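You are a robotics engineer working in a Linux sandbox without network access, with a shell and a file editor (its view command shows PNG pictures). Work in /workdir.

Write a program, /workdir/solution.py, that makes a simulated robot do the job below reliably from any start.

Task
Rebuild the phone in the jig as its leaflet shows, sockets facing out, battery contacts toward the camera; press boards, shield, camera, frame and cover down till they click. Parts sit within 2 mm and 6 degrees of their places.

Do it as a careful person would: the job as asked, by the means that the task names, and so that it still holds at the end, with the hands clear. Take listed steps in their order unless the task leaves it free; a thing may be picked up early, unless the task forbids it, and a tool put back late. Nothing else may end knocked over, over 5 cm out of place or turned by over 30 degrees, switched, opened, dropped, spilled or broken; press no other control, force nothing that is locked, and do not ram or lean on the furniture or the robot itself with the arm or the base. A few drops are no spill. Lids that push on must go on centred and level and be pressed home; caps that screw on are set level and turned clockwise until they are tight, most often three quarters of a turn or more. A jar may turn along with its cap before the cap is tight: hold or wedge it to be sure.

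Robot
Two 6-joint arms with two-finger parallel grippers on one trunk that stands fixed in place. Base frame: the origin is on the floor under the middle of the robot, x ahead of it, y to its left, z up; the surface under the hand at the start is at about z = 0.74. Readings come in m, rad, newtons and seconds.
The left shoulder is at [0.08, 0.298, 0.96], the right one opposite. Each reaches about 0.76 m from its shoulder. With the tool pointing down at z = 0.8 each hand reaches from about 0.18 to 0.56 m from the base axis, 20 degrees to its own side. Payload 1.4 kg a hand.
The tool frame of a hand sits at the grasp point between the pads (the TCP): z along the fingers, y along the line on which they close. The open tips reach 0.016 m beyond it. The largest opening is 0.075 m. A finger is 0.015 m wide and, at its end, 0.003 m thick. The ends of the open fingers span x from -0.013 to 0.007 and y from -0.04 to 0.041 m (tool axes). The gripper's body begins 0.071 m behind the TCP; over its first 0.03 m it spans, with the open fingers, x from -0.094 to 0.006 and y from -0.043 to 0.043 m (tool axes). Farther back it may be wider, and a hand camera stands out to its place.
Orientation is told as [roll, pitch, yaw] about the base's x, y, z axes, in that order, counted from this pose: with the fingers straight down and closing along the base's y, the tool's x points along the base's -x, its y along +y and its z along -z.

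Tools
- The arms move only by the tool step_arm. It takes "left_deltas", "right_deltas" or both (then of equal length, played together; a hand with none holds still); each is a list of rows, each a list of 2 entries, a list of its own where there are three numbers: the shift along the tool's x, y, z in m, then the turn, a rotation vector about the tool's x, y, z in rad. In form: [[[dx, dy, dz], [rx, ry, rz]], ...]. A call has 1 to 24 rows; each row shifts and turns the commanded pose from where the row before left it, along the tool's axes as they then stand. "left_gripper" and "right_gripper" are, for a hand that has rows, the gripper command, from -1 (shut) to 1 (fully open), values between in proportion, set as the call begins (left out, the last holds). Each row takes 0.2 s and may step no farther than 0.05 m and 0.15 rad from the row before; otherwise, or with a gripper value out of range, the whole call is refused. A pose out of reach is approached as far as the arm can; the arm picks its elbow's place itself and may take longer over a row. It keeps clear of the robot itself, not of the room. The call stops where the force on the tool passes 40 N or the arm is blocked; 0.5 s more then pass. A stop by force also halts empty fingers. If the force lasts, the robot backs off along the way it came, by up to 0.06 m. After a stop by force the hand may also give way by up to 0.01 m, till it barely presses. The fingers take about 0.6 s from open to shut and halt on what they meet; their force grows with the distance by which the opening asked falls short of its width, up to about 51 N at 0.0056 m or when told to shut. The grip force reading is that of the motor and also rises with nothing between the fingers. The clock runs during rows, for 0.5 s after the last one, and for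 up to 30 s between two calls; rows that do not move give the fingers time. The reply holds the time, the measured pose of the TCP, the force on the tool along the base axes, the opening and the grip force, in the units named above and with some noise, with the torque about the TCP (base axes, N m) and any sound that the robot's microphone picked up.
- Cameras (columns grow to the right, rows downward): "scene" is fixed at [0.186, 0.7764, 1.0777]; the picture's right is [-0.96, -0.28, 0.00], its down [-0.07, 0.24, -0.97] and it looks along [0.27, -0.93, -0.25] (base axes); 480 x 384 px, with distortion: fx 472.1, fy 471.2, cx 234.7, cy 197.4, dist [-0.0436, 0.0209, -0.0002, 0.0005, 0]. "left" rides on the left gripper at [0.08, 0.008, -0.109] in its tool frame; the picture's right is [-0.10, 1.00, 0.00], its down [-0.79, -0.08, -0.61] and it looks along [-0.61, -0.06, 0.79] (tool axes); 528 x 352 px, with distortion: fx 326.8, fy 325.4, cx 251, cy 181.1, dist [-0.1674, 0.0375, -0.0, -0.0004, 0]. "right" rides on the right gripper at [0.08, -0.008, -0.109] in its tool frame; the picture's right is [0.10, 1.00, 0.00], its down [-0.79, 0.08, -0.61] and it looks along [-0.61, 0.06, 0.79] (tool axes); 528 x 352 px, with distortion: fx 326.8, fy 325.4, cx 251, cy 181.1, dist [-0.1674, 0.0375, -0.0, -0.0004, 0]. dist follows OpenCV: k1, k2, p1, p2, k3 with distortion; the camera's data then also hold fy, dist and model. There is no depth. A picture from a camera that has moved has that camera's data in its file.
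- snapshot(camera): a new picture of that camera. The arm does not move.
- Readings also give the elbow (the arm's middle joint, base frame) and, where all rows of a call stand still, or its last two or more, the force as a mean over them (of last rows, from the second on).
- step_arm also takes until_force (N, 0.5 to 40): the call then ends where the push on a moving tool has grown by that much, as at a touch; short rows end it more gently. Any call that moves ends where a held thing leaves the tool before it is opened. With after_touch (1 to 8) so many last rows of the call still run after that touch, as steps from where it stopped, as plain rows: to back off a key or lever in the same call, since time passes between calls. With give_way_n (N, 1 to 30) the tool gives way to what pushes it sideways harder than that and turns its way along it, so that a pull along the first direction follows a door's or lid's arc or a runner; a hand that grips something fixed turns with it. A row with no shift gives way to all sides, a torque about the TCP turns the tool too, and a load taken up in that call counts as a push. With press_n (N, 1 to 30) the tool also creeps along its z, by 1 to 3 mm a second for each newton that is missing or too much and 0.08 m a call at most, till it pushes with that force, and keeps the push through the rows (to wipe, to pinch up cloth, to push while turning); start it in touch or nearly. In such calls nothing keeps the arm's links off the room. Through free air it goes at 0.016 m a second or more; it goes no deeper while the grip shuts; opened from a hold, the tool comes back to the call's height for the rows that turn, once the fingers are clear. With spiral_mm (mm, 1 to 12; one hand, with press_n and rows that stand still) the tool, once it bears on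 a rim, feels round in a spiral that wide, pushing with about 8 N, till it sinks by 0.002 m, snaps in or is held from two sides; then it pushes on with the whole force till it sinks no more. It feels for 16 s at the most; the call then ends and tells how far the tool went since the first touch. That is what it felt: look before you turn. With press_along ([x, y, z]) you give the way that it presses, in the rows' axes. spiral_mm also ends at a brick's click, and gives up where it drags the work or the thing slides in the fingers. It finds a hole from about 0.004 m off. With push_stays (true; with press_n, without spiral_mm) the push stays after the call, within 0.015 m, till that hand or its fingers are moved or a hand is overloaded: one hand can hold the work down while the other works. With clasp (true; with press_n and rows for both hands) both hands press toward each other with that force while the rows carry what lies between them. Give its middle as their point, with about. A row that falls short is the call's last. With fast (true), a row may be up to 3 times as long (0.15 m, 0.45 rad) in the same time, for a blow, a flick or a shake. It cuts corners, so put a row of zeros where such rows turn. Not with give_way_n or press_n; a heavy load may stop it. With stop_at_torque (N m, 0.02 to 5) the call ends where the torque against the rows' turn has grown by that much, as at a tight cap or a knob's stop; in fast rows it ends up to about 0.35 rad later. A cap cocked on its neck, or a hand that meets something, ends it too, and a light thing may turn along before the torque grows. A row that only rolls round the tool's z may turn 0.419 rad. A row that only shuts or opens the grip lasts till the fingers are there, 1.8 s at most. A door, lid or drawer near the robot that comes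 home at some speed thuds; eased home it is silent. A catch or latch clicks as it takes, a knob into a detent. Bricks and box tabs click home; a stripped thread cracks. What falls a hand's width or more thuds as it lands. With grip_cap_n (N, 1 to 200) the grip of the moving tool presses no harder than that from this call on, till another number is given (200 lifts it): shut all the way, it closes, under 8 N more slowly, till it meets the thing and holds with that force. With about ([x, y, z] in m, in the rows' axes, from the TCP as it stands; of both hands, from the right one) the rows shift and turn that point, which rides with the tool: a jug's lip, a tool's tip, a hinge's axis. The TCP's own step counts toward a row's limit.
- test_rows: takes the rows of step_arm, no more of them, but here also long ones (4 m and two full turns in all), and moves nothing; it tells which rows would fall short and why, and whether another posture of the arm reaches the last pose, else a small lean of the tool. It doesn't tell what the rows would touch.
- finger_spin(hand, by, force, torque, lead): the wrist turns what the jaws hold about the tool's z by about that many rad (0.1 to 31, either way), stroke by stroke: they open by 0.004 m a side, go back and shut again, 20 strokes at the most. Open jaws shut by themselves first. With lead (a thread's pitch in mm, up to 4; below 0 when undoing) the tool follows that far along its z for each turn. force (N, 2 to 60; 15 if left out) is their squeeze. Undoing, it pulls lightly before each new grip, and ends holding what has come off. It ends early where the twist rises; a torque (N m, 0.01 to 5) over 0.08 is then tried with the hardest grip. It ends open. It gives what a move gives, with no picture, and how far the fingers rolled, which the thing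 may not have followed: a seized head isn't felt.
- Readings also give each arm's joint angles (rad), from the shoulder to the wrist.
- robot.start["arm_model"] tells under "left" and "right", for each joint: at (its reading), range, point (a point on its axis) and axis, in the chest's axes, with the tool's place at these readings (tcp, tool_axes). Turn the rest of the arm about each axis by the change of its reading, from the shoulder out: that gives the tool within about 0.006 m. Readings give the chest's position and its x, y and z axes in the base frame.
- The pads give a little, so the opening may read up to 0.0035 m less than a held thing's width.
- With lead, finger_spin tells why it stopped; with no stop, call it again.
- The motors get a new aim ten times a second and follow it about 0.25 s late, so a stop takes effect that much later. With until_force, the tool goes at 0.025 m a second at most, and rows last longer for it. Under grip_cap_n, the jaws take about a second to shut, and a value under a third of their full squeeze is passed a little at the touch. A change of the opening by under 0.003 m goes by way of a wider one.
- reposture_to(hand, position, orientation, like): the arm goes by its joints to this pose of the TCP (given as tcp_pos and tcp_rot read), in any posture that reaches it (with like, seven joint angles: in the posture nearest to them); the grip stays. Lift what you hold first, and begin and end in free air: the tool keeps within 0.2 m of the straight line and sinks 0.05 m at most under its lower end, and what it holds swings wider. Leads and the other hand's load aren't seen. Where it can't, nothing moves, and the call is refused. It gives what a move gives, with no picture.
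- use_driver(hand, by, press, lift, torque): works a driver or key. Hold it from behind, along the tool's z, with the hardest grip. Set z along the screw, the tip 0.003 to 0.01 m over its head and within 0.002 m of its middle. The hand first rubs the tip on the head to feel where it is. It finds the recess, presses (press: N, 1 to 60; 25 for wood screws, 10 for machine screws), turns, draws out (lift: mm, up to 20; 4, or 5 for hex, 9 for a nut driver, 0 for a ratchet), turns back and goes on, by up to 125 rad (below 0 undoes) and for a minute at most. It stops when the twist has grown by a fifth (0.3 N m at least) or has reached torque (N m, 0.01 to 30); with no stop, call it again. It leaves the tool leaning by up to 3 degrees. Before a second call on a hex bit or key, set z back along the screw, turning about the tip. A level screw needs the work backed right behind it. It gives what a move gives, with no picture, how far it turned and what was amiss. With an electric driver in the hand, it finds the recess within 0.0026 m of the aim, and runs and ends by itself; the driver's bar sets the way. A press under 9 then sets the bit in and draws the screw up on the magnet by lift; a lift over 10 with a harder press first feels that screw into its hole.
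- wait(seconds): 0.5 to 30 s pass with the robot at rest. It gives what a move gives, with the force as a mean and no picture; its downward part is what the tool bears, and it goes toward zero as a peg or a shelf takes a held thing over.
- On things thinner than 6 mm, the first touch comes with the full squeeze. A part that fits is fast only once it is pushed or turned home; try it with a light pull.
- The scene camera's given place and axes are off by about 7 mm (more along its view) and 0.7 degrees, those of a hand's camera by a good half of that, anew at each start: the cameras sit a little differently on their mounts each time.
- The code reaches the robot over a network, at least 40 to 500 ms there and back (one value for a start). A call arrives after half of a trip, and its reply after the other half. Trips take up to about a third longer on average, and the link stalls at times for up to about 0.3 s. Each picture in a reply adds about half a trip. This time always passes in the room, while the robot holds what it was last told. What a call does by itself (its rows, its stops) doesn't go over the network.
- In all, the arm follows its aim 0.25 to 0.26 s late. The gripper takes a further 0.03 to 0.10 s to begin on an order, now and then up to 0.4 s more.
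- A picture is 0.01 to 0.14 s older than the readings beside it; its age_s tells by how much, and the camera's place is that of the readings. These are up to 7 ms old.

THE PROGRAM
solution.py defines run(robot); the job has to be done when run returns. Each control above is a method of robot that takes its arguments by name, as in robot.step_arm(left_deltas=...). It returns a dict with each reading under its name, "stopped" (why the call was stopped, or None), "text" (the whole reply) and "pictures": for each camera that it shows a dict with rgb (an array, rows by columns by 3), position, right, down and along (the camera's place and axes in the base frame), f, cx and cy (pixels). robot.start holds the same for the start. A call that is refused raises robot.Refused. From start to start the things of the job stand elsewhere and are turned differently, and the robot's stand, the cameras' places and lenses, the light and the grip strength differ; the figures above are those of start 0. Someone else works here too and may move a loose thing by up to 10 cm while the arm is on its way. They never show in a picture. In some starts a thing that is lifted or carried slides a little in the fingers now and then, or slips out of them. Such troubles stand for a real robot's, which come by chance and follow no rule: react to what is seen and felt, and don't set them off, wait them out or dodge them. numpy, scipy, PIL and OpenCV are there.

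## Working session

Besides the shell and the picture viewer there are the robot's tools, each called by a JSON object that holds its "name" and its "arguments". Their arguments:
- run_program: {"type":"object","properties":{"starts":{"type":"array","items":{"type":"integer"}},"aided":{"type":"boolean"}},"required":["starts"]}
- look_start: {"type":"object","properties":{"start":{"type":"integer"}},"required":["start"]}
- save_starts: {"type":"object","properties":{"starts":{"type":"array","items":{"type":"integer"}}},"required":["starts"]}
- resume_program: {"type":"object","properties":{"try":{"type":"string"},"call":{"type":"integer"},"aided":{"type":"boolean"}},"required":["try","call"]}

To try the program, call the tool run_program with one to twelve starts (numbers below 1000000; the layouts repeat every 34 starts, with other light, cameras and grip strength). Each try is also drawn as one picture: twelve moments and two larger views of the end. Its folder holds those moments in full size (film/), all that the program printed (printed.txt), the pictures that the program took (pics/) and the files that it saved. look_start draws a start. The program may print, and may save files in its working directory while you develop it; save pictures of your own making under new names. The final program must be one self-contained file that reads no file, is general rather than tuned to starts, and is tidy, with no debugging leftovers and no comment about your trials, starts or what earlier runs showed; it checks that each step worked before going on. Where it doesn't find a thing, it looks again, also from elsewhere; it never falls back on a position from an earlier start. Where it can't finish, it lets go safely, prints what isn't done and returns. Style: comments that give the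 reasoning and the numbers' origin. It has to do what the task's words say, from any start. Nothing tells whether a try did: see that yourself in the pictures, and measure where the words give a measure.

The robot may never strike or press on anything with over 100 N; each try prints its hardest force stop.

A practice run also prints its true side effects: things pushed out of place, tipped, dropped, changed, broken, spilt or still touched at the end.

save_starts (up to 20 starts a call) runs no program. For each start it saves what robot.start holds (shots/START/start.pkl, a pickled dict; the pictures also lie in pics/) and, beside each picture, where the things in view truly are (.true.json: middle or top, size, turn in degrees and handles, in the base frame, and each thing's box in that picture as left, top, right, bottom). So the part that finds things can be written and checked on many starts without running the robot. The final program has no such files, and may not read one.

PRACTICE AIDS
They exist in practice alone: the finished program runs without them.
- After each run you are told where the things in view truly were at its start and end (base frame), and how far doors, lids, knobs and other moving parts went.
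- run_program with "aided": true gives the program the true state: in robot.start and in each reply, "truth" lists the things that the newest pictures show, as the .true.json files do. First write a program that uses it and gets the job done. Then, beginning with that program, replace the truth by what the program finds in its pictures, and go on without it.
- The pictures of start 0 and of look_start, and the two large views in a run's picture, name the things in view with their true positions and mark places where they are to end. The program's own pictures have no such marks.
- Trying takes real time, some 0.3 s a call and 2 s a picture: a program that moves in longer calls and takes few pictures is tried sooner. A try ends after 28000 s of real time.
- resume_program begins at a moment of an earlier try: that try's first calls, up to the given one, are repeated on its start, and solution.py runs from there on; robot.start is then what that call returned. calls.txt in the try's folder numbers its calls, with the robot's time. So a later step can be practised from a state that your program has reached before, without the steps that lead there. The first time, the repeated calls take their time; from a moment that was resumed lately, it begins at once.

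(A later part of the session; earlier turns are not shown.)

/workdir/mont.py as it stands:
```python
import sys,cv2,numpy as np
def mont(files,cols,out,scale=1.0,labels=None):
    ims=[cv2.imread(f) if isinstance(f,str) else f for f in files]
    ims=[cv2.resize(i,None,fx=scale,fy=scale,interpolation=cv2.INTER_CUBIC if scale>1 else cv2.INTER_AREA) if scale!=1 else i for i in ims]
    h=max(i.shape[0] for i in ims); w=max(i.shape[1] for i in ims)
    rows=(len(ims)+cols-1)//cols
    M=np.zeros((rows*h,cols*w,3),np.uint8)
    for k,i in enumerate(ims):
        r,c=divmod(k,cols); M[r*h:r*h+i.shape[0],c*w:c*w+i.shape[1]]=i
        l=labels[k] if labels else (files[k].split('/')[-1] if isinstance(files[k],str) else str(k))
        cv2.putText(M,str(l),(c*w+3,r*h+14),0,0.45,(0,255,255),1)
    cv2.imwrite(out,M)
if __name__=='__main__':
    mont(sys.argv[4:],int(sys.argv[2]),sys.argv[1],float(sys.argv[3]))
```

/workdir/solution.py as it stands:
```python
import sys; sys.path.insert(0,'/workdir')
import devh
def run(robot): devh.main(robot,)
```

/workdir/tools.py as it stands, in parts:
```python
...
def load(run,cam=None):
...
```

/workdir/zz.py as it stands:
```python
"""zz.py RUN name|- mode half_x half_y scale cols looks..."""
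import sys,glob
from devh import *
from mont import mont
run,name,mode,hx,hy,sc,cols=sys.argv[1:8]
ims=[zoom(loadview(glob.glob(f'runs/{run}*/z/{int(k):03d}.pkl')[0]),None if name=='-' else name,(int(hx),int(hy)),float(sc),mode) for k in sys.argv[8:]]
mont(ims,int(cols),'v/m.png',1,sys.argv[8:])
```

View /workdir/v/m.png

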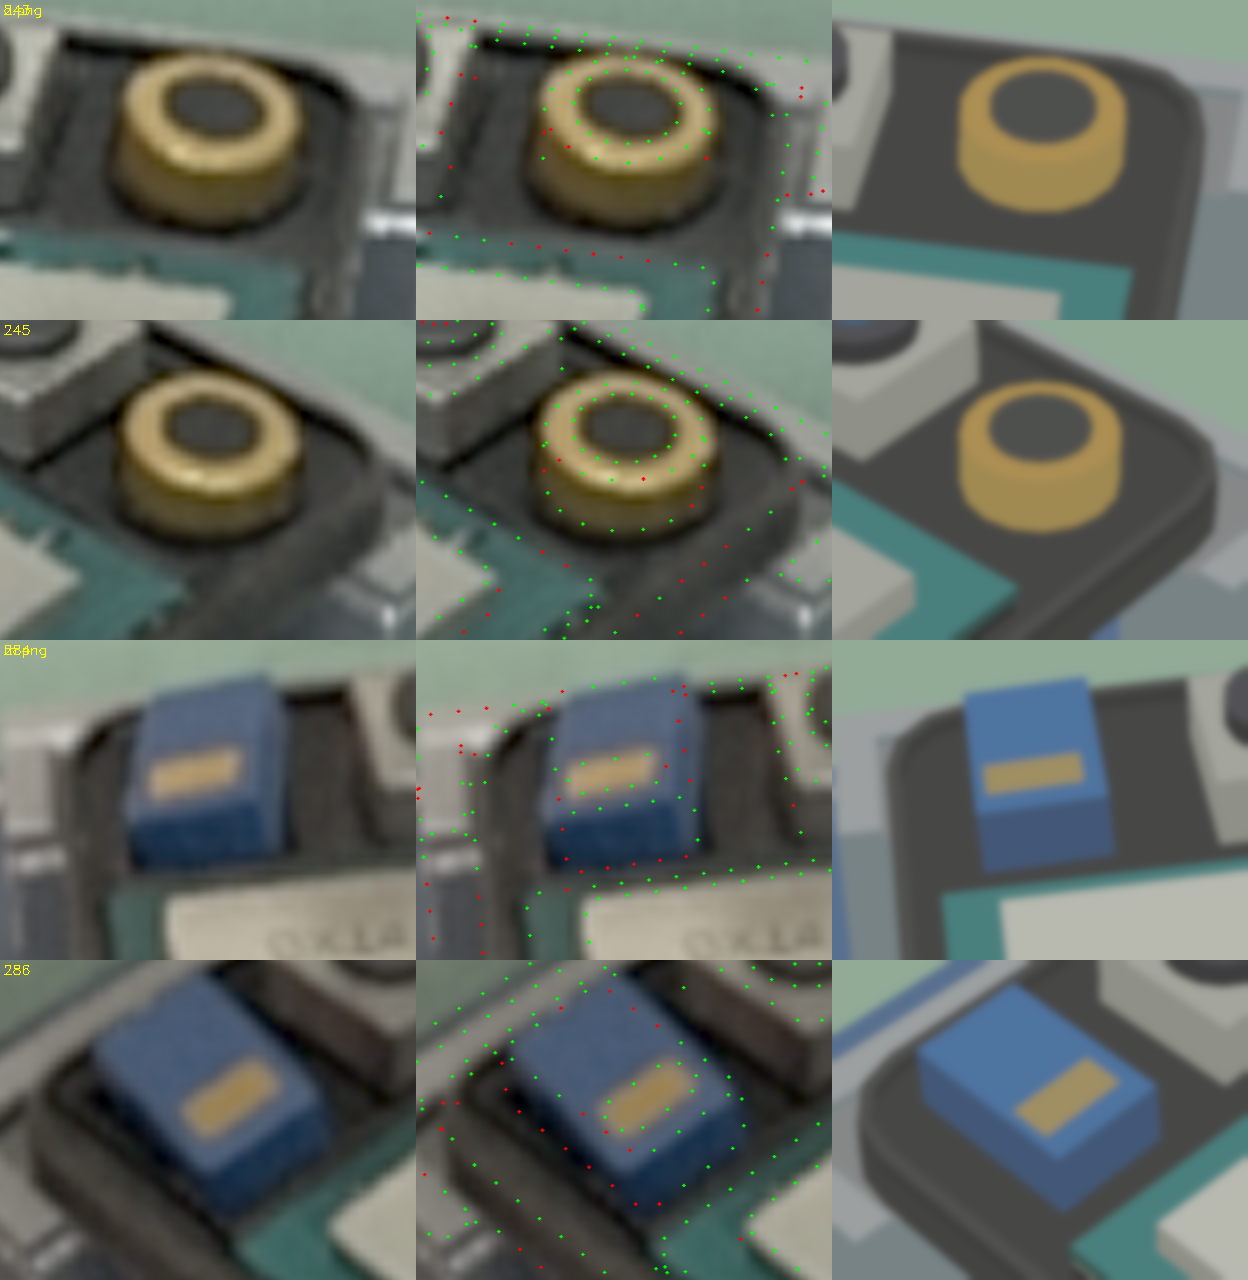

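```bash
cd /workdir; grep -v '^$' runs/025_start41/printed.txt | awk '/===== camera/,/===== frame/' | grep -v '^ look\|^.ck' | cut -c1-210
```

```text
===== camera
pick[116] camera left 0 35
  creep[122] True (3.2 3.9 19.1) (-2.5 0.7 3.4) (-2.8 -0.3 0.3) (-0.5 1.8 1.3) rot [ 0.5 -0.2  0.3]
  creep[125] True (-2.4 3.0 9.5) (-2.0 0.5 2.6) (-0.7 -0.8 0.1) rot [-0.4 -0.6  0.2]
picked[129] tip [-0.2 -1.7  2.2] rot [-0.9 -0.5  0.4] 10.8
.look[131]  edge [-0.3  2.9 51.8  5.2 -0.7 -0.3] F [-8.4  6.8  0.4] tips [-0.2 -2.4  2.2] 10.8
  creep[133] True (0.7 1.6 11.0) (-0.2 -0.3 -0.1) rot [-0.1  0.2  0.1]
.look[134]  edge [ 0.2  1.   7.7  4.8  0.1 -0.1] F [ 0.6 -0.4  0.6] tips [-0.2 -2.4  2.3] 10.8
  creep[143] True (0.1 -0.2 4.8) (-0.4 0.0 1.9) (0.9 0.0 1.3) (0.7 0.3 0.7) (-0.7 1.0 0.2) (0.2 -1.1 -1.5) (0.2 -0.7 -1.4) (0.3 0.8 -1.1) (0.8 0.5 -0.9) (0.6 0.4 -0.9) rot [0. 0. 0.]
.look[144]  edge [0.6 1.2 2.  5.  0.  0.3] F [1.3 0.1 0.2] tips [-0.2 -2.4  2.2] 10.8
hover[144]  edge [0.6 1.2 2.  5.  0.  0.3] F [1.3 0.1 0.2] tips [-0.2 -2.4  2.2] 10.8
.push[149] [0.  0.  1.5] edge [ 0.4 -0.2 -1.1  4.8  0.1  0.2] F [ 0.6 -0.5  2.9] tips [-0.2 -2.4  2.2] 10.8
.look[150]  edge [ 0.3  0.4 -0.6  4.9  0.2  0.2] F [ 0.6 -0.5  2.9] tips [-0.2 -2.5  2.2] 10.8
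   [151] t=163.1  ['heard: snap']
.push[151] [ 0.  -1.2  1.5] edge [ 0.6 -0.1 -1.   4.7  0.3  0.2] F [-0.2  1.6  2.8] tips [-0.2 -2.5  2.2] 10.8
rubbed[151]  edge [ 0.6 -0.1 -1.   4.7  0.3  0.2] F [-0.2  1.6  2.8] tips [-0.2 -2.5  2.2] 10.8
INSPECT[158] camera [ 0.2  0.5 -0.1 -0.2 -0.1  0.9] sd [0.2 0.3 0.2 1.2 1.2 1.5] True
   TRUTH[158] camera xy [-0.  0.] yaw 1.0 tilt 0 [0.767, 0.775] chassis [0.523, -0.002, 0.767] -90.0
===== buzzer
pick[158] buzzer right 0 35
 sight[161] right white board True (array([530., 121., 740.]), -86.1)
  creep[165] True (-2.4 1.4 8.3) (1.4 -1.3 -1.6) rot [-0.3 -0.2  0.1]
  creep[176] True (0.2 -0.4 4.6) (0.6 -1.1 -0.5) (-0.9 1.7 0.1) (0.9 -0.3 -1.9) (1.0 -0.5 -1.8) (0.3 0.6 -1.1) (-1.0 -0.2 -1.2) (1.2 0.4 -0.9) (0.6 0.2 -0.8) (0.9 0.5 -0.7) (0.1 0.0 -0.4) rot [-0.5 -0.4 -0.5]
  creep[181] True (2.2 0.9 -1.4) (2.4 -0.3 -2.0) (1.3 0.5 -1.1) (0.6 -0.3 -0.9) (-0.1 0.0 -0.4) rot [-0.5 -0.2 -0.2]
  creep[187] True (1.2 0.8 -0.7) (1.1 0.7 -0.7) (0.7 0.3 -0.8) (0.2 0.1 -0.5) (0.2 0.1 -0.5) (0.1 -0.0 -0.4) rot [-0.6 -0.3 -0.2]
picked[191] tip [ 0.  -0.4  1.7] rot [ 0.1 -0.2 -0.2] 9.9
 sight[193] right jig True (array([540., -14., 764.]), -89.1)
.look[195]  edge [-4.5 -1.6 33.6  4.3 -0.2  0.5] F [ 4.   2.5 -1.4] tips [ 0.1 -1.1  1.6] 9.9
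  creep[199] True (-1.5 2.4 13.5) (-0.4 2.5 10.1) (-0.0 1.4 7.0) (1.0 -0.0 1.6) rot [0.4 0.3 0.1]
.look[200]  edge [ 0.8  2.5 11.2  6.1  0.2  0.1] F [-2.2 -0.6  2.4] tips [ 0.  -1.1  1.6] 9.9
  creep[204] True (0.8 1.3 8.3) (1.3 -0.2 1.7) (1.2 0.4 -0.3) (0.8 0.5 -0.6) (0.4 -0.2 -0.6) rot [-0.4  0.1  0.1]
.look[205]  edge [ 1.3  1.7  2.1  5.5 -0.1 -0. ] F [0.7 0.3 1. ] tips [ 0.  -1.1  1.6] 9.9
  creep[207] True (1.3 0.4 -0.9) (0.9 0.3 -0.9) (0.0 -0.2 -0.8) rot [-0.4  0.1 -0. ]
.look[208]  edge [ 1.2  1.6  2.1  5.4 -0.  -0.1] F [ 0.5  0.5 -0.1] tips [ 0.1 -1.1  1.6] 9.9
  creep[220] False (1.2 0.3 -1.0) (0.7 0.0 -1.3) (0.1 1.2 -0.8) (-0.2 0.5 -1.6) (-1.0 -0.0 -1.1) (-0.2 0.2 -1.4) (0.4 -0.4 -2.1) (0.3 -0.5 -1.6) (0.8 -0.2 -1.6) (0.3 -0.3 -1.1) (0.3 -0.5 -1.3) (0.3 -0.5 -1.0) (
.look[221]  edge [ 0.7  0.9  1.5  5.4 -0.2  0.1] F [ 2.7  1.7 -0.7] tips [ 0.  -1.1  1.6] 9.9
  creep[226] True (0.7 -0.4 -1.6) (0.7 -0.5 -1.4) (1.0 -0.9 -1.0) (1.3 -0.7 -1.1) (1.2 -1.2 -1.1) (0.2 0.2 -0.4) rot [-0.3 -0.2 -0.2]
.look[227]  edge [ 0.1  1.5  2.4  5.6 -0.2  0. ] F [ 1.5  1.2 -2.1] tips [ 0.  -1.1  1.6] 9.9
hover[227]  edge [ 0.1  1.5  2.4  5.6 -0.2  0. ] F [ 1.5  1.2 -2.1] tips [ 0.  -1.1  1.6] 9.9
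.push[232] [0.  0.  1.5] edge [-0.4  0.9  1.1  5.5 -0.2  0.1] F [ 0.8 -0.6  0.1] tips [ 0.  -1.1  1.6] 9.9
.look[233]  edge [-0.4  1.3  2.2  5.6 -0.2  0.1] F [ 0.8 -0.6  0.1] tips [ 0.  -1.1  1.6] 9.9
.push[234] [ 0.  -1.2  1.5] edge [-0.8 -0.4  1.2  5.4 -0.2  0.2] F [ 2.2  0.9 -0.3] tips [ 0.  -1.1  1.6] 9.9
.look[235]  edge [-0.1  0.3  1.2  5.3 -0.3  0.1] F [ 2.2  0.9 -0.3] tips [ 0.  -1.2  1.6] 9.9
.push[236] [ 0.  -2.5  1.5] edge [-0.4 -0.2  0.4  5.2 -0.2  0.1] F [ 0.7 -1.7  0.8] tips [ 0.  -1.2  1.6] 9.9
.look[237]  edge [-0.1  0.3  1.2  5.3 -0.3 -0. ] F [ 0.7 -1.7  0.8] tips [ 0.1 -1.2  1.6] 9.9
rubbed[237]  edge [-0.1  0.3  1.2  5.3 -0.3 -0. ] F [ 0.7 -1.7  0.8] tips [ 0.1 -1.2  1.6] 9.9
INSPECT[245] buzzer [-0.1  0.5  0.1 -0.1  0.4 -0.8] sd [0.2 0.3 0.3 0.9 0.9 7.6] False
   TRUTH[245] buzzer xy [-0.1 -0.5] yaw -6.0 tilt 7 [0.767, 0.774] chassis [0.523, -0.002, 0.767] -90.0
===== earphone socket
pick[245] earphone socket left 0 30
  creep[251] True (1.7 7.3 10.9) (1.4 2.0 1.5) (0.3 0.7 -0.2) rot [-0.1  0.4  0.2]
  creep[254] True (0.1 1.1 7.4) (-0.3 -0.4 3.0) (-0.5 -0.4 -0.4) rot [-0.5  0.3  0.3]
picked[258] tip [-0.1 -1.1  1.8] rot [-0.1  0.2  0.6] 8.0
.look[260]  edge [ 0.3  2.8 50.4  6.1 -0.2 -0.7] F [-5.3  4.1  0.1] tips [-0.1 -2.   1.8] 8.0
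  creep[262] True (0.6 1.6 10.9) (-0.2 -0.2 1.4) rot [-0.4  0.1  0.1]
.look[263]  edge [-0.1  1.3  9.5  5.6  0.1  0. ] F [-0.5  0.5  0.5] tips [-0.1 -2.   1.9] 8.0
  creep[265] True (-0.2 0.0 6.5) (0.1 -0.8 1.2) (0.2 -0.8 0.2) rot [-0.7  0.1  0.2]
.look[266]  edge [0.3 0.6 3.5 5.3 0.1 0.2] F [-0.7  0.9  1.5] tips [-0.1 -2.   1.9] 8.0
hover[266]  edge [0.3 0.6 3.5 5.3 0.1 0.2] F [-0.7  0.9  1.5] tips [-0.1 -2.   1.9] 8.0
.push[273] [0.  0.  1.5] edge [ 1.1  2.6 -0.9  5.8  0.   0.3] F [-0.3  1.   4.2] tips [-0.1 -2.   1.9] 8.0
.look[274]  edge [ 0.4  2.2 -0.2  6.   0.   0.6] F [-0.3  1.   4.2] tips [-0.1 -2.   1.8] 8.0
.push[275] [ 0.  -1.2  1.5] edge [ 0.7  1.7 -0.5  6.   0.   0.5] F [-1.3  1.8  5.2] tips [-0.1 -2.   1.8] 8.0
.look[276]  edge [ 0.4  2.  -0.1  6.1  0.1  0.6] F [-1.3  1.8  5.2] tips [-0.1 -2.1  1.8] 8.0
.push[277] [ 0.  -2.5  1.5] edge [ 0.9  1.6 -0.3  6.   0.2  0.5] F [1.7 0.4 4.6] tips [-0.1 -2.1  1.8] 8.0
.look[278]  edge [ 0.4  1.9 -0.1  6.2  0.3  0.5] F [1.7 0.4 4.6] tips [-0.1 -2.1  1.8] 8.0
rubbed[278]  edge [ 0.4  1.9 -0.1  6.2  0.3  0.5] F [1.7 0.4 4.6] tips [-0.1 -2.1  1.8] 8.0
INSPECT[286] earphone socket [ 0.4  0.   0.5 -1.7 -3.1 -1.1] sd [0.3 0.3 0.3 1.2 2.5 2. ] False
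   TRUTH[286] earphone socket xy [ 0.6 -0.4] yaw -11.0 tilt 13 [0.767, 0.774] chassis [0.523, -0.002, 0.767] -90.0
===== port board
pick[286] port board left 0 20
  creep[291] True (2.6 5.2 16.6) (-1.3 -0.7 2.9) (-1.3 -1.7 0.1) rot [-0.1  0.1  0.3]
  creep[295] True (-1.4 -0.8 8.6) (-0.5 1.8 2.8) (0.5 1.4 1.5) (-0.8 0.7 -0.4) rot [ 0.3 -0.1  0.3]
picked[299] tip [-0.1  0.5  1.3] rot [ 0.5 -0.4  0.6] 8.3
.look[301]  edge [ 0.1  0.3 48.9  5.2 -0.6 -0.3] F [-4.7  3.5 -0.7] tips [ 0.4 -0.7  1.3] 8.3
  creep[304] True (2.8 2.7 11.2) (-0.7 0.8 2.2) (-0.7 0.0 0.1) rot [-0.4  0.5  0.4]
.look[305]  edge [-1.1  1.6  9.1  5.6  0.6  0.6] F [-2.8  3.4  1.3] tips [ 0.4 -0.5  1.4] 8.3
   [315] t=340.8  ['heard: snap']
  creep[317] False (-1.4 0.6 6.3) (-2.5 -0.1 0.7) (-1.4 -0.8 0.1) (-0.3 -0.7 -0.9) (-0.4 -0.3 -1.4) (-0.2 1.5 -1.4) (0.9 0.7 -1.5) (1.1 0.6 -1.2) (0.7 0.4 -1.3) (0.9 0.3 -1.1) (-0.3 -1.2 -1.8) (-0.7 -0.4 -1.4) 
.look[318]  edge [ 0.   0.  -0.1  4.5  0.3 -0.2] F [-1.8  1.7 -1.8] tips [ 0.5 -0.7  1.3] 8.3
  creep[327] True (0.0 -1.3 -3.1) (-0.3 -1.3 -2.1) (-0.4 -1.5 -2.4) (-0.1 -2.5 -1.5) (-1.4 -1.7 -1.9) (-1.2 -1.6 -1.7) (-0.2 -0.7 -1.2) (-0.3 -0.6 -1.1) (0.3 -0.9 -0.8) (-0.1 0.1 0.0) rot [-0.4  0.2  0.1]
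.look[328]  edge [-0.   1.4  3.   4.7  0.2  0.1] F [ 0.4  0.6 -1.8] tips [ 0.5 -0.7  1.3] 8.3
hover[328]  edge [-0.   1.4  3.   4.7  0.2  0.1] F [ 0.4  0.6 -1.8] tips [ 0.5 -0.7  1.3] 8.3
.push[329] [0.  0.  1.5] edge [-1.4 -1.1  2.   4.3  0.5 -0.1] F [-0.7  1.4 -0.8] tips [ 0.5 -0.7  1.3] 8.3
rubbed[329]  edge [-1.4 -1.1  2.   4.3  0.5 -0.1] F [-0.7  1.4 -0.8] tips [ 0.5 -0.7  1.3] 8.3
INSPECT[336] port board [-0.   0.9  0.1  6.9  0.6  1.1] sd [0.2 0.2 0.4 1.3 1.  0.6] True
   TRUTH[336] port board xy [-0.5 -0. ] yaw 0.0 tilt 1 [0.769, 0.774] chassis [0.521, -0.002, 0.768] -90.0
===== speaker
pick[336] speaker left 0 20
  creep[341] True (3.1 5.3 20.1) (-0.6 -1.1 3.1) (-0.4 -0.1 0.9) rot [ 0.2 -0.2  0.2]
  creep[348] True (-0.1 -0.1 8.8) (0.7 1.0 2.8) (-1.5 -1.7 -2.1) (-1.9 -1.3 -2.0) (-1.6 -1.4 -1.9) (-1.9 -1.4 -1.9) (-0.7 0.0 -0.5) rot [ 0.6 -0.1 -0. ]
  creep[350] True (-1.4 0.1 -1.0) (-0.5 0.8 -0.4) rot [ 0.7 -0.1 -0.1]
picked[354] tip [0.  1.2 1.7] rot [ 1.8 -0.3 -0.2] 16.1
.look[356]  edge [ 0.   1.9 50.7  5.9 -0.7 -0.4] F [-3.   3.4  0.8] tips [ 0.1 -0.   1.7] 16.1
  creep[359] True (1.6 2.3 8.9) (0.8 0.4 3.0) (0.2 0.2 0.8) rot [-0.1  0.5  0.2]
.look[360]  edge [0.4 1.5 9.3 5.9 0.5 0.6] F [-0.5  0.3  1. ] tips [ 0.  -0.   1.7] 16.1
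  creep[364] True (0.1 0.4 6.2) (-1.2 -1.5 -1.0) (-1.4 -1.4 -0.9) (-0.2 0.6 -1.0) (0.3 0.2 -0.9) rot [-0.3  0.7  0.6]
.look[365]  edge [0.3 1.2 2.3 5.8 0.7 0.7] F [0.  1.1 1.5] tips [ 0.  -0.1  1.7] 16.1
hover[365]  edge [0.3 1.2 2.3 5.8 0.7 0.7] F [0.  1.1 1.5] tips [ 0.  -0.1  1.7] 16.1
.push[369] [0.  0.  1.5] edge [0.9 1.6 0.6 5.9 0.6 0.7] F [-2.5  1.8  3.3] tips [ 0.  -0.1  1.7] 16.1
.look[370]  edge [0.2 1.6 1.1 6.  0.5 0.4] F [-2.5  1.8  3.3] tips [ 0.  -0.1  1.7] 16.1
.push[371] [ 0.  -1.2  1.5] edge [0.8 0.9 1.1 5.9 0.4 0.1] F [ 1.1 -0.2  3.3] tips [ 0.  -0.1  1.7] 16.1
.look[372]  edge [0.2 1.5 1.2 6.1 0.4 0.2] F [ 1.1 -0.2  3.3] tips [ 0.  -0.1  1.7] 16.1
.push[373] [ 0.  -2.5  1.5] edge [ 0.8  0.9  1.   5.9  0.4 -0. ] F [ 2.  -0.8  4.3] tips [ 0.  -0.1  1.7] 16.1
.look[374]  edge [0.2 1.4 1.1 6.  0.4 0. ] F [ 2.  -0.8  4.3] tips [-0.  -0.2  1.7] 16.1
rubbed[374]  edge [0.2 1.4 1.1 6.  0.4 0. ] F [ 2.  -0.8  4.3] tips [-0.  -0.2  1.7] 16.1
INSPECT[382] speaker [-0.1  1.4  0.9  5.8  0.2 -1.3] sd [0.2 0.2 0.3 1.  1.1 0.9] False
   TRUTH[382] speaker xy [-0.1  1. ] yaw -1.0 tilt 8 [0.769, 0.776] chassis [0.521, -0.002, 0.768] -90.0
NUDGE[382]
  creep[390] True (1.7 -0.9 13.0) (1.0 -0.1 8.2) (1.9 -1.8 8.2) (0.7 -1.4 1.8) (0.1 -0.7 0.6) rot [-0.3 -0.3  0.3]
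  creep[393] True (0.8 -0.8 5.3) (0.2 1.9 0.2) (-0.6 0.5 -0.2) rot [0.1 0.  0.5]
  creep[399] True (-0.9 0.5 1.5) (-1.5 1.0 -0.7) (0.9 -0.5 -0.4) (0.6 -1.0 -0.1) (-1.1 0.4 -1.3) (-0.3 0.4 -0.2) rot [0.3 0.1 0. ]
.push[400] [-0.  -0.   2.5] [-3.1  3.6  1.2]
.push[401] [-0.  -1.5  2.5] [1.9 0.1 3.3]
.push[402] [-0.1 -2.5  3. ] [-2.2  3.   3.6]
.push[403] [-0.1 -3.   3.5] [-0.1  1.9  4.8]
.push[404] [-0. -0.  3.] [-3.6  2.5  4. ]
INSPECT[410] speaker [-0.2 -0.2 -0.  -1.5  1.   0.2] sd [0.2 0.2 0.3 0.8 1.  1. ] False
   TRUTH[410] speaker xy [-0.1 -0. ] yaw 0.0 tilt 0 [0.767, 0.772] chassis [0.523, -0.002, 0.767] -90.0
===== frame
```

```bash
cd /workdir; python3 zz.py 025 buz p 34 24 6 3 227 233 237; cp v/m.png v/a.png;  python3 zz.py 025 ear p 34 24 6 3 266 274 278; cp v/m.png v/b.png; python3 zz.py 025 spe p 34 24 6 3 365 370 374; python3 mont.py v/m.png 1 1 v/a.png v/b.png v/m.png
```

```text
(no output)
```

View /workdir/v/m.png

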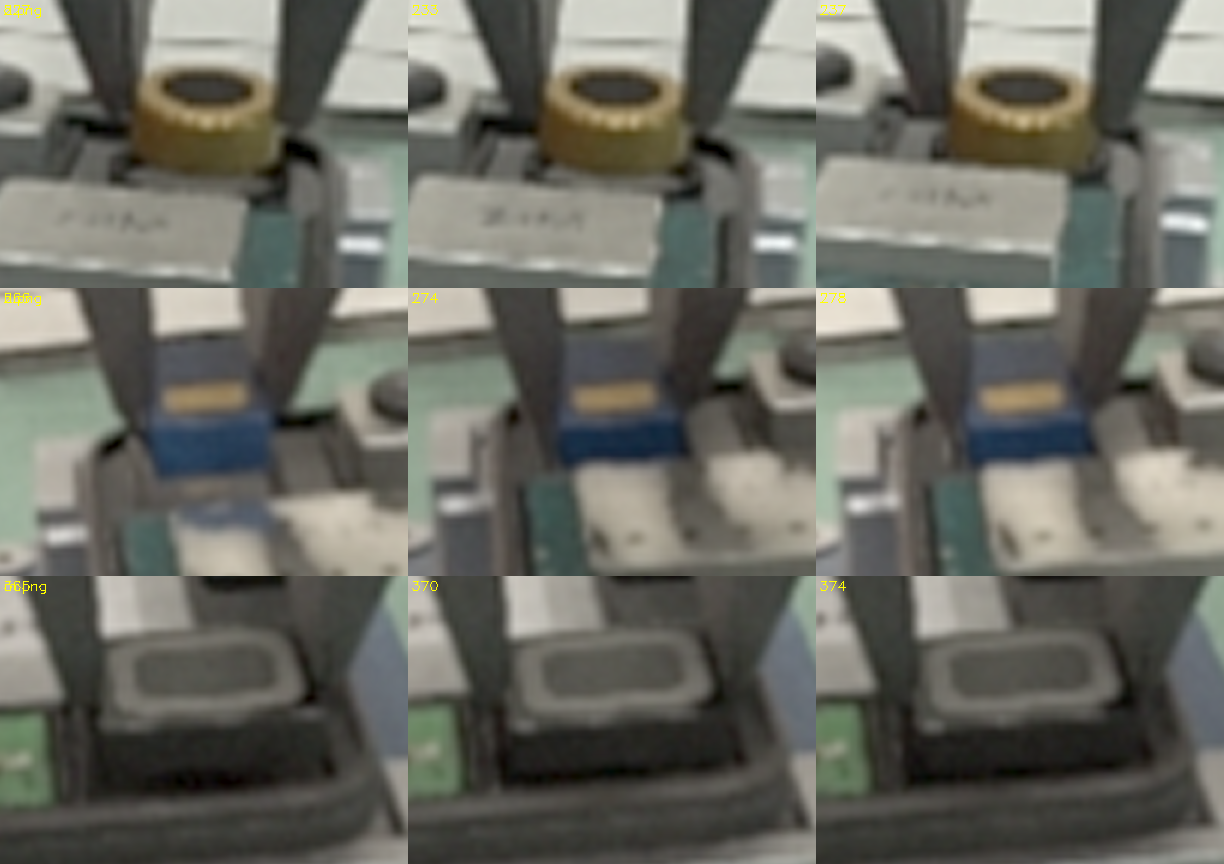

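```bash
cd /workdir; head -c 2600 exp1.py; echo; echo ------; for f in exp2 exp3 exp4 exp5 exp6 exp7; do echo "## $f"; head -12 $f.py | cut -c1-170; done; grep -n "def " old/src_a/d_arm.py | head -40; ls old
```

```text
from devh import *
def grip_pose(part,heading,tilt,point=None,depth=2.5):
    t=np.radians(tilt); p=part.hold if point is None else np.array(point,float)
    ahead=min(6.2,(min(depth/max(np.tan(t),1e-3),18.6)-depth*np.tan(t))/3)
    h=np.radians(90+heading); H=pose(axes=tool_axes(90+heading,tilt))
    H[:3,3]=p-ahead*np.array([np.cos(h),np.sin(h),0])-H[:3,:3]@TIP
    return H
def plan(b,part,headings=(0,),arms=None):
    out=[]
    for arm in arms or b.arms:
        for hd in headings:
            for tilt in range(30,51,5):
                G=grip_pose(part,hd,tilt)
                if all(arm.linkage.reaches(arm.tool_for(raised(T@G,dz),s)) for T,s in((part.pose,part.site),(b.chassis.pose@part.seat,b.jig)) for dz in(0,)):
                    out.append((tilt+abs(hd)/10,arm,hd,tilt)); break
    return min(out,key=lambda a:a[0])[1:]
def pick(b,arm,part,hd,tilt,force=15):
    site=part.site; G=grip_pose(part,hd,tilt); w=part.widths[(hd//90)%2]
    b.take_turn(arm); b.acquaint(arm,site)
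    gap=min(75,w+(5 if 'logic' in part.name else 10))
    arm.travel(arm.tool_for(raised(part.pose@G,50),site),gap); b.look(arm,site)
    arm.move(line(arm.command,arm.tool_for(raised(part.pose@G,12),site),8))
    arm.creep(arm.tool_for(raised(part.pose@G,7),site),1,2); b.look(arm,site)
    arm.creep(arm.tool_for(raised(part.pose@G,4),site),0.8,1)
    arm.creep(arm.tool_for(part.pose@G,site),1.0,0.5); v=b.look(arm,site)
    print('hand vs plan',tw(inverse(part.pose)@arm.hand(site)@inverse(G)))
    before=inverse(arm.hand(site))@part.pose; t0=arm.tool
    arm.grip(0,grip_cap_n=force); print('gap',arm.gap,arm.reply[arm.side+'_finger_force'],'moved',twist_between(t0,arm.tool)[:3])
    part.pose=inverse(arm.camera(site)[0])@part.pose; part.carried=True; site.parts.remove(part); arm.held=part; part.site=None
    part.spread=spread((.7,.7,.4),(2,2,2))
    v=b.look(arm,site); print('closed',tw(inverse(before)@inverse(arm.fingers.pose)@part.pose))
    part.spread=spread((.7,.7,.4),(2,2,2))
    arm.move(line(arm.command,raised(arm.command,45),5)); v=b.look(arm,site); print('lifted',tw(inverse(before)@inverse(arm.fingers.pose)@part.pose),arm.gap,np.sqrt(np.diag(part.spread))*[1,1,1,57,57,57])
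def off(b,arm,part): return tw(inverse(b.chassis.pose@part.seat)@(arm.camera(b.jig)[0]@part.pose if part.carried else part.pose))
def aim(b,arm,part,dz,d=(0,0)):
    return arm.tool_for(raised(b.chassis.pose@part.seat@pose([*d,0]),dz)@inverse(part.pose)@arm.fingers.pose,b.jig)
def hover(b,arm,part):
    b.acquaint(arm,b.jig)
    arm.travel(aim(b,arm,part,45)); b.look(arm,b.jig)
    arm.move(line(ar
------
## exp2
from devh import *
def qof(arm,T=None):
    return arm.linkage.solve(arm.tool if T is None else T,arm.joints)[0]
def run(robot):
    R=Rob(robot); L=Arm(R,'left'); Rr=Arm(R,'right'); Rr.travel(pose([230,-400,930],tool_axes(0,0)))
    D=[]
    T=pose([540,40,830],tool_axes(0,20)); L.travel(T); L.move(line(L.command,T)); K=L.linkage; q0=K.solve(T)[0]; J=K.forward(q0)[1]
    def at(dq): return K.forward(q0+dq)[0]@inverse(K.forward(q0)[0])@T
    up=np.linalg.solve(J,[0,0,1,0,0,0]); print('up',up*1000)
    diag=np.array([.5,-2.2,1.5,1.0,1.0,1.0])*1e-3; print('diag',J@diag)
    prof={'v2.6':(up,[15,28,28]+list(np.linspace(25,0,11))),'v7':(up,[15,28,28,21,14,7,0]),'v28':(up,[28,28,28,0]),'v45':(up,[45,45,45,45,0]),
      'd2.6':(diag,[15,28,28]+list(np.linspace(25,0,11))),'d7':(diag,[15,28,28,21,14,7,0]),'d28':(diag,[28,28,28,0]),'d1':(diag,[15,28,28,22]+list(np.linspace(16,0,20)))}
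## exp3
from exp1 import *
import traceback
NAMES={'logic board':'teal logic board','shield':'silver shield cover','camera':'square camera module','buzzer':'round gold buzzer motor','earphone socket':'blue earphone
def tr(R,part):
    t=R.truth.get(NAMES[part.name]); c=R.truth.get('stripped grey chassis')
    if t and c: print('   TRUTH',part.name,t['centre'],t['yaw'],t['tilt'],t['foot_top_z'],'chassis',c['centre'],c['yaw'])
def one(R,b,i):
    part=b.parts[i]; print('=====',part.name,R.n,R.t)
    arm,hd,tilt=plan(b,part,(0,-90,90) if part.name=='battery' else (0,)); print(arm.side,hd,tilt)
    pick(b,arm,part,hd,tilt); hover(b,arm,part); tr(R,part)
    checkpoint(R,b,f'{i}h')
    down=arm.command[:3,:3].T@[0,0,-1]
## exp4
from devh import *
def show(r,tag):
    for t in r['truth']:
        if 'buzzer' in t['name']: print(tag,t)
def run(robot):
    r=robot.snapshot(camera='right'); show(r,'before'); im=r['pictures']['right']['rgb']
    cv2.imwrite('b0.png',np.array(im)[::-1,::-1,::-1])
    r=robot.step_arm(right_deltas=[[[0,0,0],[0,0,0]]],right_gripper=-1,grip_cap_n=20); print(r['text'][-300:])
    r=robot.snapshot(camera='right'); show(r,'after'); cv2.imwrite('b1.png',np.array(r['pictures']['right']['rgb'])[::-1,::-1,::-1])
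## exp5
from exp1 import *
def loaded(arm,command,force,KP,point=TIP):
    K=arm.linkage; q=K.solve(command,arm.joints)[0]; tool,J=K.forward(arm.joints)
    F=np.array(force,float); tau=J.T@np.r_[F,np.cross(tool[:3,:3]@point,F)]/1000
    return K.forward(q+tau/KP)[0]@inverse(K.forward(q)[0])@command
def run(robot):
    R=Rob(robot); instrument(R); b=Bench(R); b.survey(); arm=b.arms[0]; K=arm.linkage; D=[]
    def H(dz):
        T=pose(axes=tool_axes(90,30)); T[:3,3]=np.array([-4,0,3.1+dz])-T[:3,:3]@TIP; return b.chassis.pose@T
    arm.travel(arm.tool_for(H(45),b.jig),0); b.look(arm,b.jig)
    arm.move(line(arm.command,arm.tool_for(H(12),b.jig),8)); arm.creep(arm.tool_for(H(7),b.jig),1,2); b.look(arm,b.jig)
    learn=arm.error.learn
## exp6
from devh import *
from exp1 import grip_pose
from exp3 import tr
import traceback
def entry(part,arm):
    sx=1 if arm.side=='left' else -1
    low=part.corners[part.corners[:,2]<0.01]; size=np.ptp(low,axis=0)[:2]
    slope=part.fit*np.maximum(1.4/(size-1),0.03)*[sx,1]
    R=turn([slope[1],-slope[0],0]); T=pose(axes=R)
    T[:3,3]=[abs(part.fit)*1.0*sx,abs(part.fit)*1.6,-apply(T,low)[:,2].min()]
    return T
def plan(b,part,headings=(0,),arms=None):
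## exp7
from devh import *
from exp3 import tr
import traceback
D=np.array([1,1,1,57.3,57.3,57.3])
def hook(R,J):
    def wrap(name,after):
        f=getattr(Job,name)
        def g(self,*a,**k):
            try: return f(self,*a,**k)
            finally: after(self,*a,**k)
        setattr(Job,name,g)
    def st(tag):
15:def tool_axes(heading, tilt):
20:def line(start, end, step=40.0):
30:    def __init__(self, start, side):
40:    def forward(self, joints):
51:    def solve(self, tool, joints=None):
63:    def reaches(self, tool):
80:    def __init__(self, linkage, mount):
85:    def sample(self, joints, site, age):
92:    def covariance(self, a, b):
98:    def with_samples(self, sample):
101:    def learn(self, joints, site, error, noise):
109:    def predict(self, joints, site, age=0):
120:    def __init__(self, robot, side):
136:    def read(self, reply):
143:    def picture(self):
148:    def camera(self, site, age=0):
153:    def hand(self, site):
156:    def tool_for(self, hand, site):
165:    def follow(self, poses, gap=None, **options):
180:    def move(self, poses, gap=None):
185:    def grip(self, gap, **options):
188:    def travel(self, tool, gap=None):
200:    def creep(self, tool, sideways, upright, angle=0.02, steps=16):
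214:    def command_turned(self, change):
218:    def bear(self, force, step=6):
230:    def lift(self, height):
src_a
t1.py
t10.py
t11.py
t12.py
t13.py
t14.py
t15.py
t16.py
t17.py
t18.py
t19.py
t2.py
t20.py
t21.py
t22.py
t23.py
t3.py
t4.py
t5.py
t6.py
t7.py
t8.py
t9.py
tab.py
```

```bash
cd /workdir; grep -l "heard" runs/*/printed.txt | while read f; do echo $f $(grep -o "heard: [a-z, ]*" $f | sort | uniq -c | tr '\n' ';'); done; python3 - <<'E'
from devh import *
for k in (540,590,643):
    n,start,J=pickle.load(open(f'runs/025_start41/ck_{k}.pkl','rb')); print(k,J.bench.sounds,J.shaken)
E
```

```text
runs/013_start0/printed.txt 2 heard: snap;
runs/014_start0/printed.txt 1 heard: pop; 1 heard: pop, pop; 4 heard: snap;
runs/017_start0/printed.txt 1 heard: pop; 4 heard: snap;
runs/020_start0/printed.txt 1 heard: snap;
runs/021_start41/printed.txt 3 heard: snap;
runs/023_start41/printed.txt 1 heard: pop; 2 heard: snap;
runs/024_start41/printed.txt 1 heard: snap;
runs/025_start41/printed.txt 2 heard: pop; 6 heard: snap;
540 [] True
590 [] True
643 [] True
```

```bash
cd /workdir; tail -n +13 exp2.py | cut -c1-220; for r in runs/0{04,05,06,09,10,11,12,15,16}*; do echo "## $r $(tail -3 $r/solution.py | tr '\n' ' ' | cut -c1-120)"; done; grep -l "v2.6" runs/*/printed.txt
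```

```text
    for n,(d,zs) in prof.items():
        P=[];Q=[]
        for i in range(9):
            poses=[]; last=L.command
            for z in zs: poses+=line(last,at(d*z),49); last=poses[-1]
            L.move(poses); P.append(L.tool[:3,3]-T[:3,3]); Q.append(1000*(qof(L)-q0)); D.append((n,L.command,L.tool,L.reply))
        print(n,'mean',np.mean(P[1:],0),'sd',np.std(P[1:],0,ddof=1),'| q',np.mean(Q[1:],0).round(1),np.std(Q[1:],0,ddof=1).round(1),flush=True)
    # force reading against lag
    pickle.dump((R.start,D),open('d.pkl','wb'))
## runs/004_start0     Rr.go([0.48,-0.12,0.82],rpy([0,0.3,0])); robot.snapshot(camera='right')     Rr.go([0.35,-0.25,0.92],rpy([0,0,0]))   
## runs/005_start0         if p[2]<0.803: print('low',p); p[2]=0.803         if L.goq(p,R,0.83) is not None: L.snap()     robot.save() 
## runs/006_start0     L.goq([0.3,0.2,0.9],ori(0,0.3))     c=np.array(T['grey parts board']['centre'])     robot.save() 
## runs/009_start0         cq([q0+A*(-1)**(k//2)*(1-(k//2)/11) for k in range(24)]); show('dither2')     for i in range(4):         cq([q0+
## runs/009_start5         cq([q0+A*(-1)**(k//2)*(1-(k//2)/11) for k in range(24)]); show('dither2')     for i in range(4):         cq([q0+
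## runs/010_start0         N.append(it)       print(mode,N,lag*1000,L.r['t'])     pickle.dump(D,open('fr.pkl','wb')) 
## runs/011_start0 import sys; sys.path.insert(0,'/workdir') from exp1 import run 
## runs/012_start0 import sys; sys.path.insert(0,'/workdir') from exp2 import run 
## runs/012_start5 import sys; sys.path.insert(0,'/workdir') from exp2 import run 
## runs/015_start0 import sys; sys.path.insert(0,'/workdir') from exp4 import run 
## runs/016_start0 import sys; sys.path.insert(0,'/workdir') from exp5 import run 
runs/012_start0/printed.txt
runs/012_start5/printed.txt
```

```bash
cd /workdir; grep -v '^$' runs/012_start0/printed.txt | cut -c1-200; grep -v '^$' runs/012_start5/printed.txt | cut -c1-200; grep -v '^$' runs/009_start0/printed.txt | cut -c1-200 | head -70; grep -B3 -A2 pop runs/014*/printed.txt runs/017*/printed.txt -h | cut -c1-200
```

```text
up [ 0.   -0.11 -3.75  3.86  0.   -0.  ]
diag [-0.33  0.02  0.7   0.   -0.    0.  ]
v2.6 mean [-0.36  0.74 -4.96] sd [0.57 0.69 2.06] | q [ -1.7  28.6 -38.2  25.3  -3.4  -3.4] [0.9 3.3 2.3 1.2 0.7 0.5]
v7 mean [-0.67  1.43 -7.62] sd [0.99 0.65 2.02] | q [ -2.6  34.9 -40.6  26.7  -3.8  -3.3] [1.4 2.  7.4 4.2 0.8 0.6]
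v28 mean [ 0.86  0.65 -4.5 ] sd [0.81 0.71 2.17] | q [ -2.4  26.2 -34.7  18.5  -2.8  -3.4] [0.9 2.2 5.4 2.2 0.7 0.8]
v45 mean [-0.06  1.34 -7.95] sd [1.76 1.37 4.2 ] | q [ -2.8  39.3 -47.9  29.   -3.2  -3.9] [ 1.3 12.6 13.4 10.8  0.5  0.6]
d2.6 mean [ 0.96 -0.03  4.66] sd [0.79 0.58 0.61] | q [ 2.1 -6.2 -5.3  5.6 11.1  6.6] [0.4 3.8 7.9 5.  2.  3.1]
d7 mean [ 1.21 -0.45  4.75] sd [1.42 0.75 2.16] | q [ 2.6 -4.9 -8.   5.7 10.8  5.2] [ 0.5  5.9 14.3  6.3  1.8  2.6]
d28 mean [ 1.15 -0.54  7.4 ] sd [1.35 0.84 0.95] | q [  2.3 -16.    3.8  -0.6   8.3   1.7] [ 0.7  6.7 14.1  5.2  1.3  1.9]
d1 mean [3.24 2.5  8.84] sd [0.91 1.54 2.6 ] | q [ -3.5  -2.5 -28.6  23.5  12.8   7.1] [ 3.1  5.1 13.2 10.7  3.   2.1]
up [-0.   -0.11 -3.76  3.86 -0.   -0.  ]
diag [-0.33  0.02  0.7   0.   -0.    0.  ]
v2.6 mean [ 2.16 -0.7   7.41] sd [0.53 0.33 0.99] | q [ -2.2  -8.2 -11.6   6.3  -5.2  -3.4] [0.7 3.2 7.1 4.  0.7 0.8]
v7 mean [ 3.   -0.77  5.76] sd [1.02 0.76 2.29] | q [ -2.8   2.  -25.2  11.3  -5.3  -3.5] [ 0.9  1.5 10.   4.9  0.6  0.8]
v28 mean [0.85 0.55 0.86] sd [2.12 1.69 3.28] | q [ -2.8   5.2 -13.6   8.5  -4.4  -3.3] [ 1.6  4.9 20.3  8.2  0.8  1. ]
v45 mean [ 2.76 -0.8   7.51] sd [2.8  1.87 4.53] | q [ -2.3  -8.7 -10.6   2.9  -4.4  -3.2] [ 1.2  9.9 30.8 14.2  0.5  0.6]
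d2.6 mean [-0.22  0.4   4.62] sd [0.9  0.29 1.18] | q [ 1.4 -5.1 -8.1 12.9  7.3  5.5] [ 1.   6.6 10.2  7.   3.6  3.7]
d7 mean [-0.47 -0.08  5.01] sd [0.77 0.58 0.96] | q [ 2.9 -5.3 -9.2 14.1  9.1  6.2] [ 1.1  4.5 10.   8.1  2.9  2.8]
d28 mean [ 0.76 -1.04  7.11] sd [1.81 0.86 2.08] | q [  3.1  -1.2 -24.9  20.9   8.    4.1] [ 0.7  8.5 15.8  8.4  2.1  1.7]
d1 mean [1.89 2.15 9.26] sd [0.91 1.68 2.56] | q [ -2.4   1.3 -38.8  35.7  10.8   8.5] [ 2.9  4.9 14.3 13.8  2.5  1.6]
goq right [   0.2   -0.5    0.9] err [  -0.1   -0.1    0.6] [  -0.2    0.8   -0.3] None [3.6, -2.0, 2.4] 1.4 []
goq left [   0.5    0.1    0.8] err [  -2.9    2.6    3.7] [   0.0    0.3   -0.2] None [-6.0, 4.3, 0.3] 4.3 []
zero       [  -3.1    2.3    3.8] [  -2.3  -18.6   16.3    4.9   -6.2   -4.5] [  -4.2    3.0    0.5] 5.2
zero       [  -3.0    2.3    3.8] [  -2.4  -18.5   16.1    4.7   -6.2   -4.6] [  -3.2    1.5    0.8] 6.0
zero       [  -3.0    2.2    3.8] [  -2.3  -18.4   16.0    4.7   -6.2   -4.5] [  -3.7    2.8    0.7] 6.9
zero       [  -2.9    2.2    3.8] [  -2.2  -18.4   16.0    4.1   -5.6   -4.1] [  -3.7    1.7    0.2] 7.8
zero       [  -2.9    2.2    3.8] [  -2.2  -18.4   16.0    4.1   -5.6   -4.1] [  -3.3    1.8    0.4] 8.7
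zero       [  -2.8    2.1    3.9] [  -2.2  -17.9   14.9    4.7   -5.6   -4.1] [  -3.0    1.0    0.0] 9.5
zero10     [  -2.6    1.8    4.1] [  -1.9  -17.8   14.2    4.5   -5.6   -4.1] [  -2.5    2.0   -0.1] 12.2
zero10     [  -2.5    1.7    4.1] [  -1.8  -17.9   14.6    3.3   -5.6   -4.2] [  -2.3    2.1    0.9] 14.9
wait       [  -2.4    1.7    4.2] [  -1.9  -17.9   14.4    3.3   -5.6   -4.2] [  -2.9    2.6    0.7] 16.6
wait       [  -2.4    1.6    4.2] [  -1.8  -17.4   13.4    3.9   -5.6   -4.2] [  -3.6    2.3   -0.1] 18.2
tiny       [  -2.3    1.6    4.2] [  -1.9  -17.1   13.0    3.9   -5.6   -4.2] [  -3.0    2.0    0.6] 19.1
tiny       [  -2.6    1.6    3.4] [  -1.6  -15.7   13.3    3.6   -5.6   -4.0] [  -4.0    3.1    0.0] 20.0
tiny       [  -2.5    1.5    3.5] [  -1.5  -15.5   12.5    3.9   -5.6   -4.0] [  -2.9    3.0   -0.3] 20.9
tiny       [  -2.5    1.5    3.5] [  -1.5  -15.5   12.5    3.9   -5.6   -4.0] [  -3.2    2.0    0.7] 21.7
tiny       [  -2.4    1.4    3.5] [  -1.5  -15.3   12.3    3.7   -5.6   -4.0] [  -2.6    3.2    0.6] 22.6
tiny       [  -2.4    1.4    3.5] [  -1.5  -15.3   12.3    3.7   -5.6   -4.0] [  -3.9    3.0    0.8] 23.5
down       [   2.2   -1.8    9.3] [  -0.6  -13.4   -9.3    7.4   -5.1   -2.5] [   0.4   -0.5    1.2] 27.0
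down       [   1.5   -1.6    8.1] [  -0.4  -13.5   -4.9    4.9   -5.5   -2.1] [  -0.3    0.3    2.1] 30.4
down       [   1.9   -1.7    8.3] [  -0.5  -12.9   -6.4    4.8   -4.9   -1.9] [   1.0   -0.2    1.9] 33.9
down       [   1.9   -2.1    8.7] [   0.6  -13.1   -7.3    5.4   -3.3   -0.6] [   0.1   -0.2    1.4] 37.4
down       [   1.0   -1.9    7.9] [   1.0  -13.5   -4.3    5.4   -3.4    0.0] [  -0.2    0.2    1.1] 40.9
slowdown   [   0.6   -1.8    6.7] [   1.3  -12.8   -1.0    2.4   -3.5   -0.6] [   0.6   -0.5    0.8] 46.3
slowdown   [   1.1   -2.0    7.1] [   1.2  -12.5   -2.5    2.2   -3.2   -0.3] [   0.7    0.7    2.0] 51.8
slowdown   [   1.1   -2.2    6.0] [   1.4  -11.4    0.4   -3.1   -3.3   -0.0] [   0.4   -0.2    1.4] 57.3
slowdown   [   1.5   -2.4    5.6] [   1.4   -9.1   -2.3   -2.5   -3.4   -0.0] [  -0.1   -0.6    1.6] 62.8
slowdown   [   1.4   -2.0    4.8] [   0.9   -8.6   -0.3   -3.9   -3.2   -0.4] [  -0.4    0.1    1.0] 68.3
dither1    [  -2.6    0.8   -8.1] [   0.9    7.2   18.2  -17.7   -1.3   -0.5] [   0.1   -0.9   -0.5] 73.8
dither1    [  -1.6    0.2   -4.5] [   0.9    3.5   11.1  -10.5   -0.1    3.1] [   0.5   -1.4   -0.2] 79.2
dither1    [  -2.4    1.1   -6.3] [   0.3    3.1   18.7  -15.9   -0.4    0.9] [  -0.6    0.4   -0.2] 84.7
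dither1    [  -1.9    0.8   -5.5] [  -0.1    2.9   16.0  -14.4   -1.8    1.4] [  -2.1   -1.0   -0.6] 90.2
dither1    [  -1.3    1.1   -5.5] [  -1.1    3.8   15.0  -15.6   -1.4    1.6] [  -4.4    2.2   -0.1] 95.7
dither2    [  -1.7    0.7   -5.3] [   0.1    1.2   19.6  -19.1   -0.2    4.6] [   1.0   -0.4   -0.3] 101.2
dither2    [  -2.0    0.9   -6.5] [  -0.1    3.3   19.8  -19.3   -1.0    4.0] [   0.3    1.0   -0.3] 106.7
dither2    [  -2.2    0.6   -5.4] [  -0.1    1.4   18.5  -16.0   -3.3    2.6] [  -1.7    1.2    0.0] 112.2
dither2    [  -1.3    0.6   -4.0] [  -0.4    0.1   16.6  -16.4   -1.2    3.2] [  -2.3    1.6    0.5] 117.7
dither2    [  -0.5   -0.2   -5.6] [  -0.4    4.1   16.9  -24.2   -3.7    1.3] [   0.2    0.1    0.1] 123.1
Traceback (most recent call last):
  File "solution.py", line 26, in run
    cq([q0+2*A*(-1)**k*(1-k/23) for k in range(24)]); show('dither3')
    ~~^^^^^^^^^^^^^^^^^^^^^^^^^^^^^^^^^^^^^^^^^^^^^^
  File "solution.py", line 11, in cq
    def cq(qs): L.path([(lambda a:(a[0],ortho(a[1])))(L.k.fk(q))for q in qs])
                ~~~~~~^^^^^^^^^^^^^^^^^^^^^^^^^^^^^^^^^^^^^^^^^^^^^^^^^^^^^^^
  File "/workdir/dev.py", line 25, in path
    r=s.robot.step_arm(**{s.h+'_deltas':rows[i:i+24]},**kw); s.upd(r)
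Refused: row 2 steps farther than a row can; nothing moved
   TRUTH earphone socket [0.575, 0.061, 0.772] -89.0 7 [0.769, 0.776] chassis [0.523, 0.048, 0.767] -90.0
 look[199] l jig q0.61 d [ 0.1 -0.5 -0.1  0.1 -0.1 -0.1] sd [0.3 0.3 0.3] jig0.61 cha0.64 log0.56 shi0.65 buz0.55 ear0.36 fin0.56
released [ 4.61  5.96  2.33  5.67 -1.68  1.18] 13.0
   [200] stopped=None ['heard: pop']
 look[201] l jig q0.61 d [-0.2 -0.4 -1.4  0.1 -0.  -0. ] sd [0.3 0.3 0.3] jig0.56 cha0.63 log0.58 shi0.59 buz0.60 ear0.54 fin0.49
cleared [ 4.42  6.16  2.27  4.7  -1.5   1.13]
--
CHECKPOINT 4e call 247 t=367.3 real=494
===== port board 247 367.3
left 0 30
   [248] stopped=None ['heard: pop, pop']
 look[249] l white q0.80 d [ 1.6  0.1  1.5 -0.  -0.2 -0. ] sd [1.1 1.1 1. ] whi0.81 por0.63 spe0.89 fin0.77
  creep[255] True (-8.0 7.0 4.1) (-1.5 1.4 0.3) (-0.8 -1.1 0.1) (-0.0 -1.2 -0.6) (0.1 -0.3 -0.6) F [0.7 0.4 0.9]
--
 look[402] l jig q0.61 d [-0.7 -0.  -1.4  0.1  0.  -0. ] sd [0.3 0.3 0.3] jig0.28 cha0.60 log0.68 shi0.83 cam0.57 buz0.60 fin0.58 ear0.52
eased [  2.29   0.89   1.86   6.8  -10.23  -0.03] [ 4.  -1.8  0.5]
   TRUTH earphone socket [0.569, 0.064, 0.772] -91.0 13 [0.768, 0.776] chassis [0.523, 0.048, 0.767] -90.0
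   [403] stopped=None ['heard: pop']
 look[404] l jig q0.58 d [-0.4 -0.3  0.  -0.1  0.1  0. ] sd [0.3 0.3 0.3] jig0.37 cha0.59 log0.57 shi0.80 cam0.60 buz0.61 ear0.46 fin0.56
released [ 2.81  0.59  1.12  1.31 -9.02  0.1 ] 11.799999999999999
```

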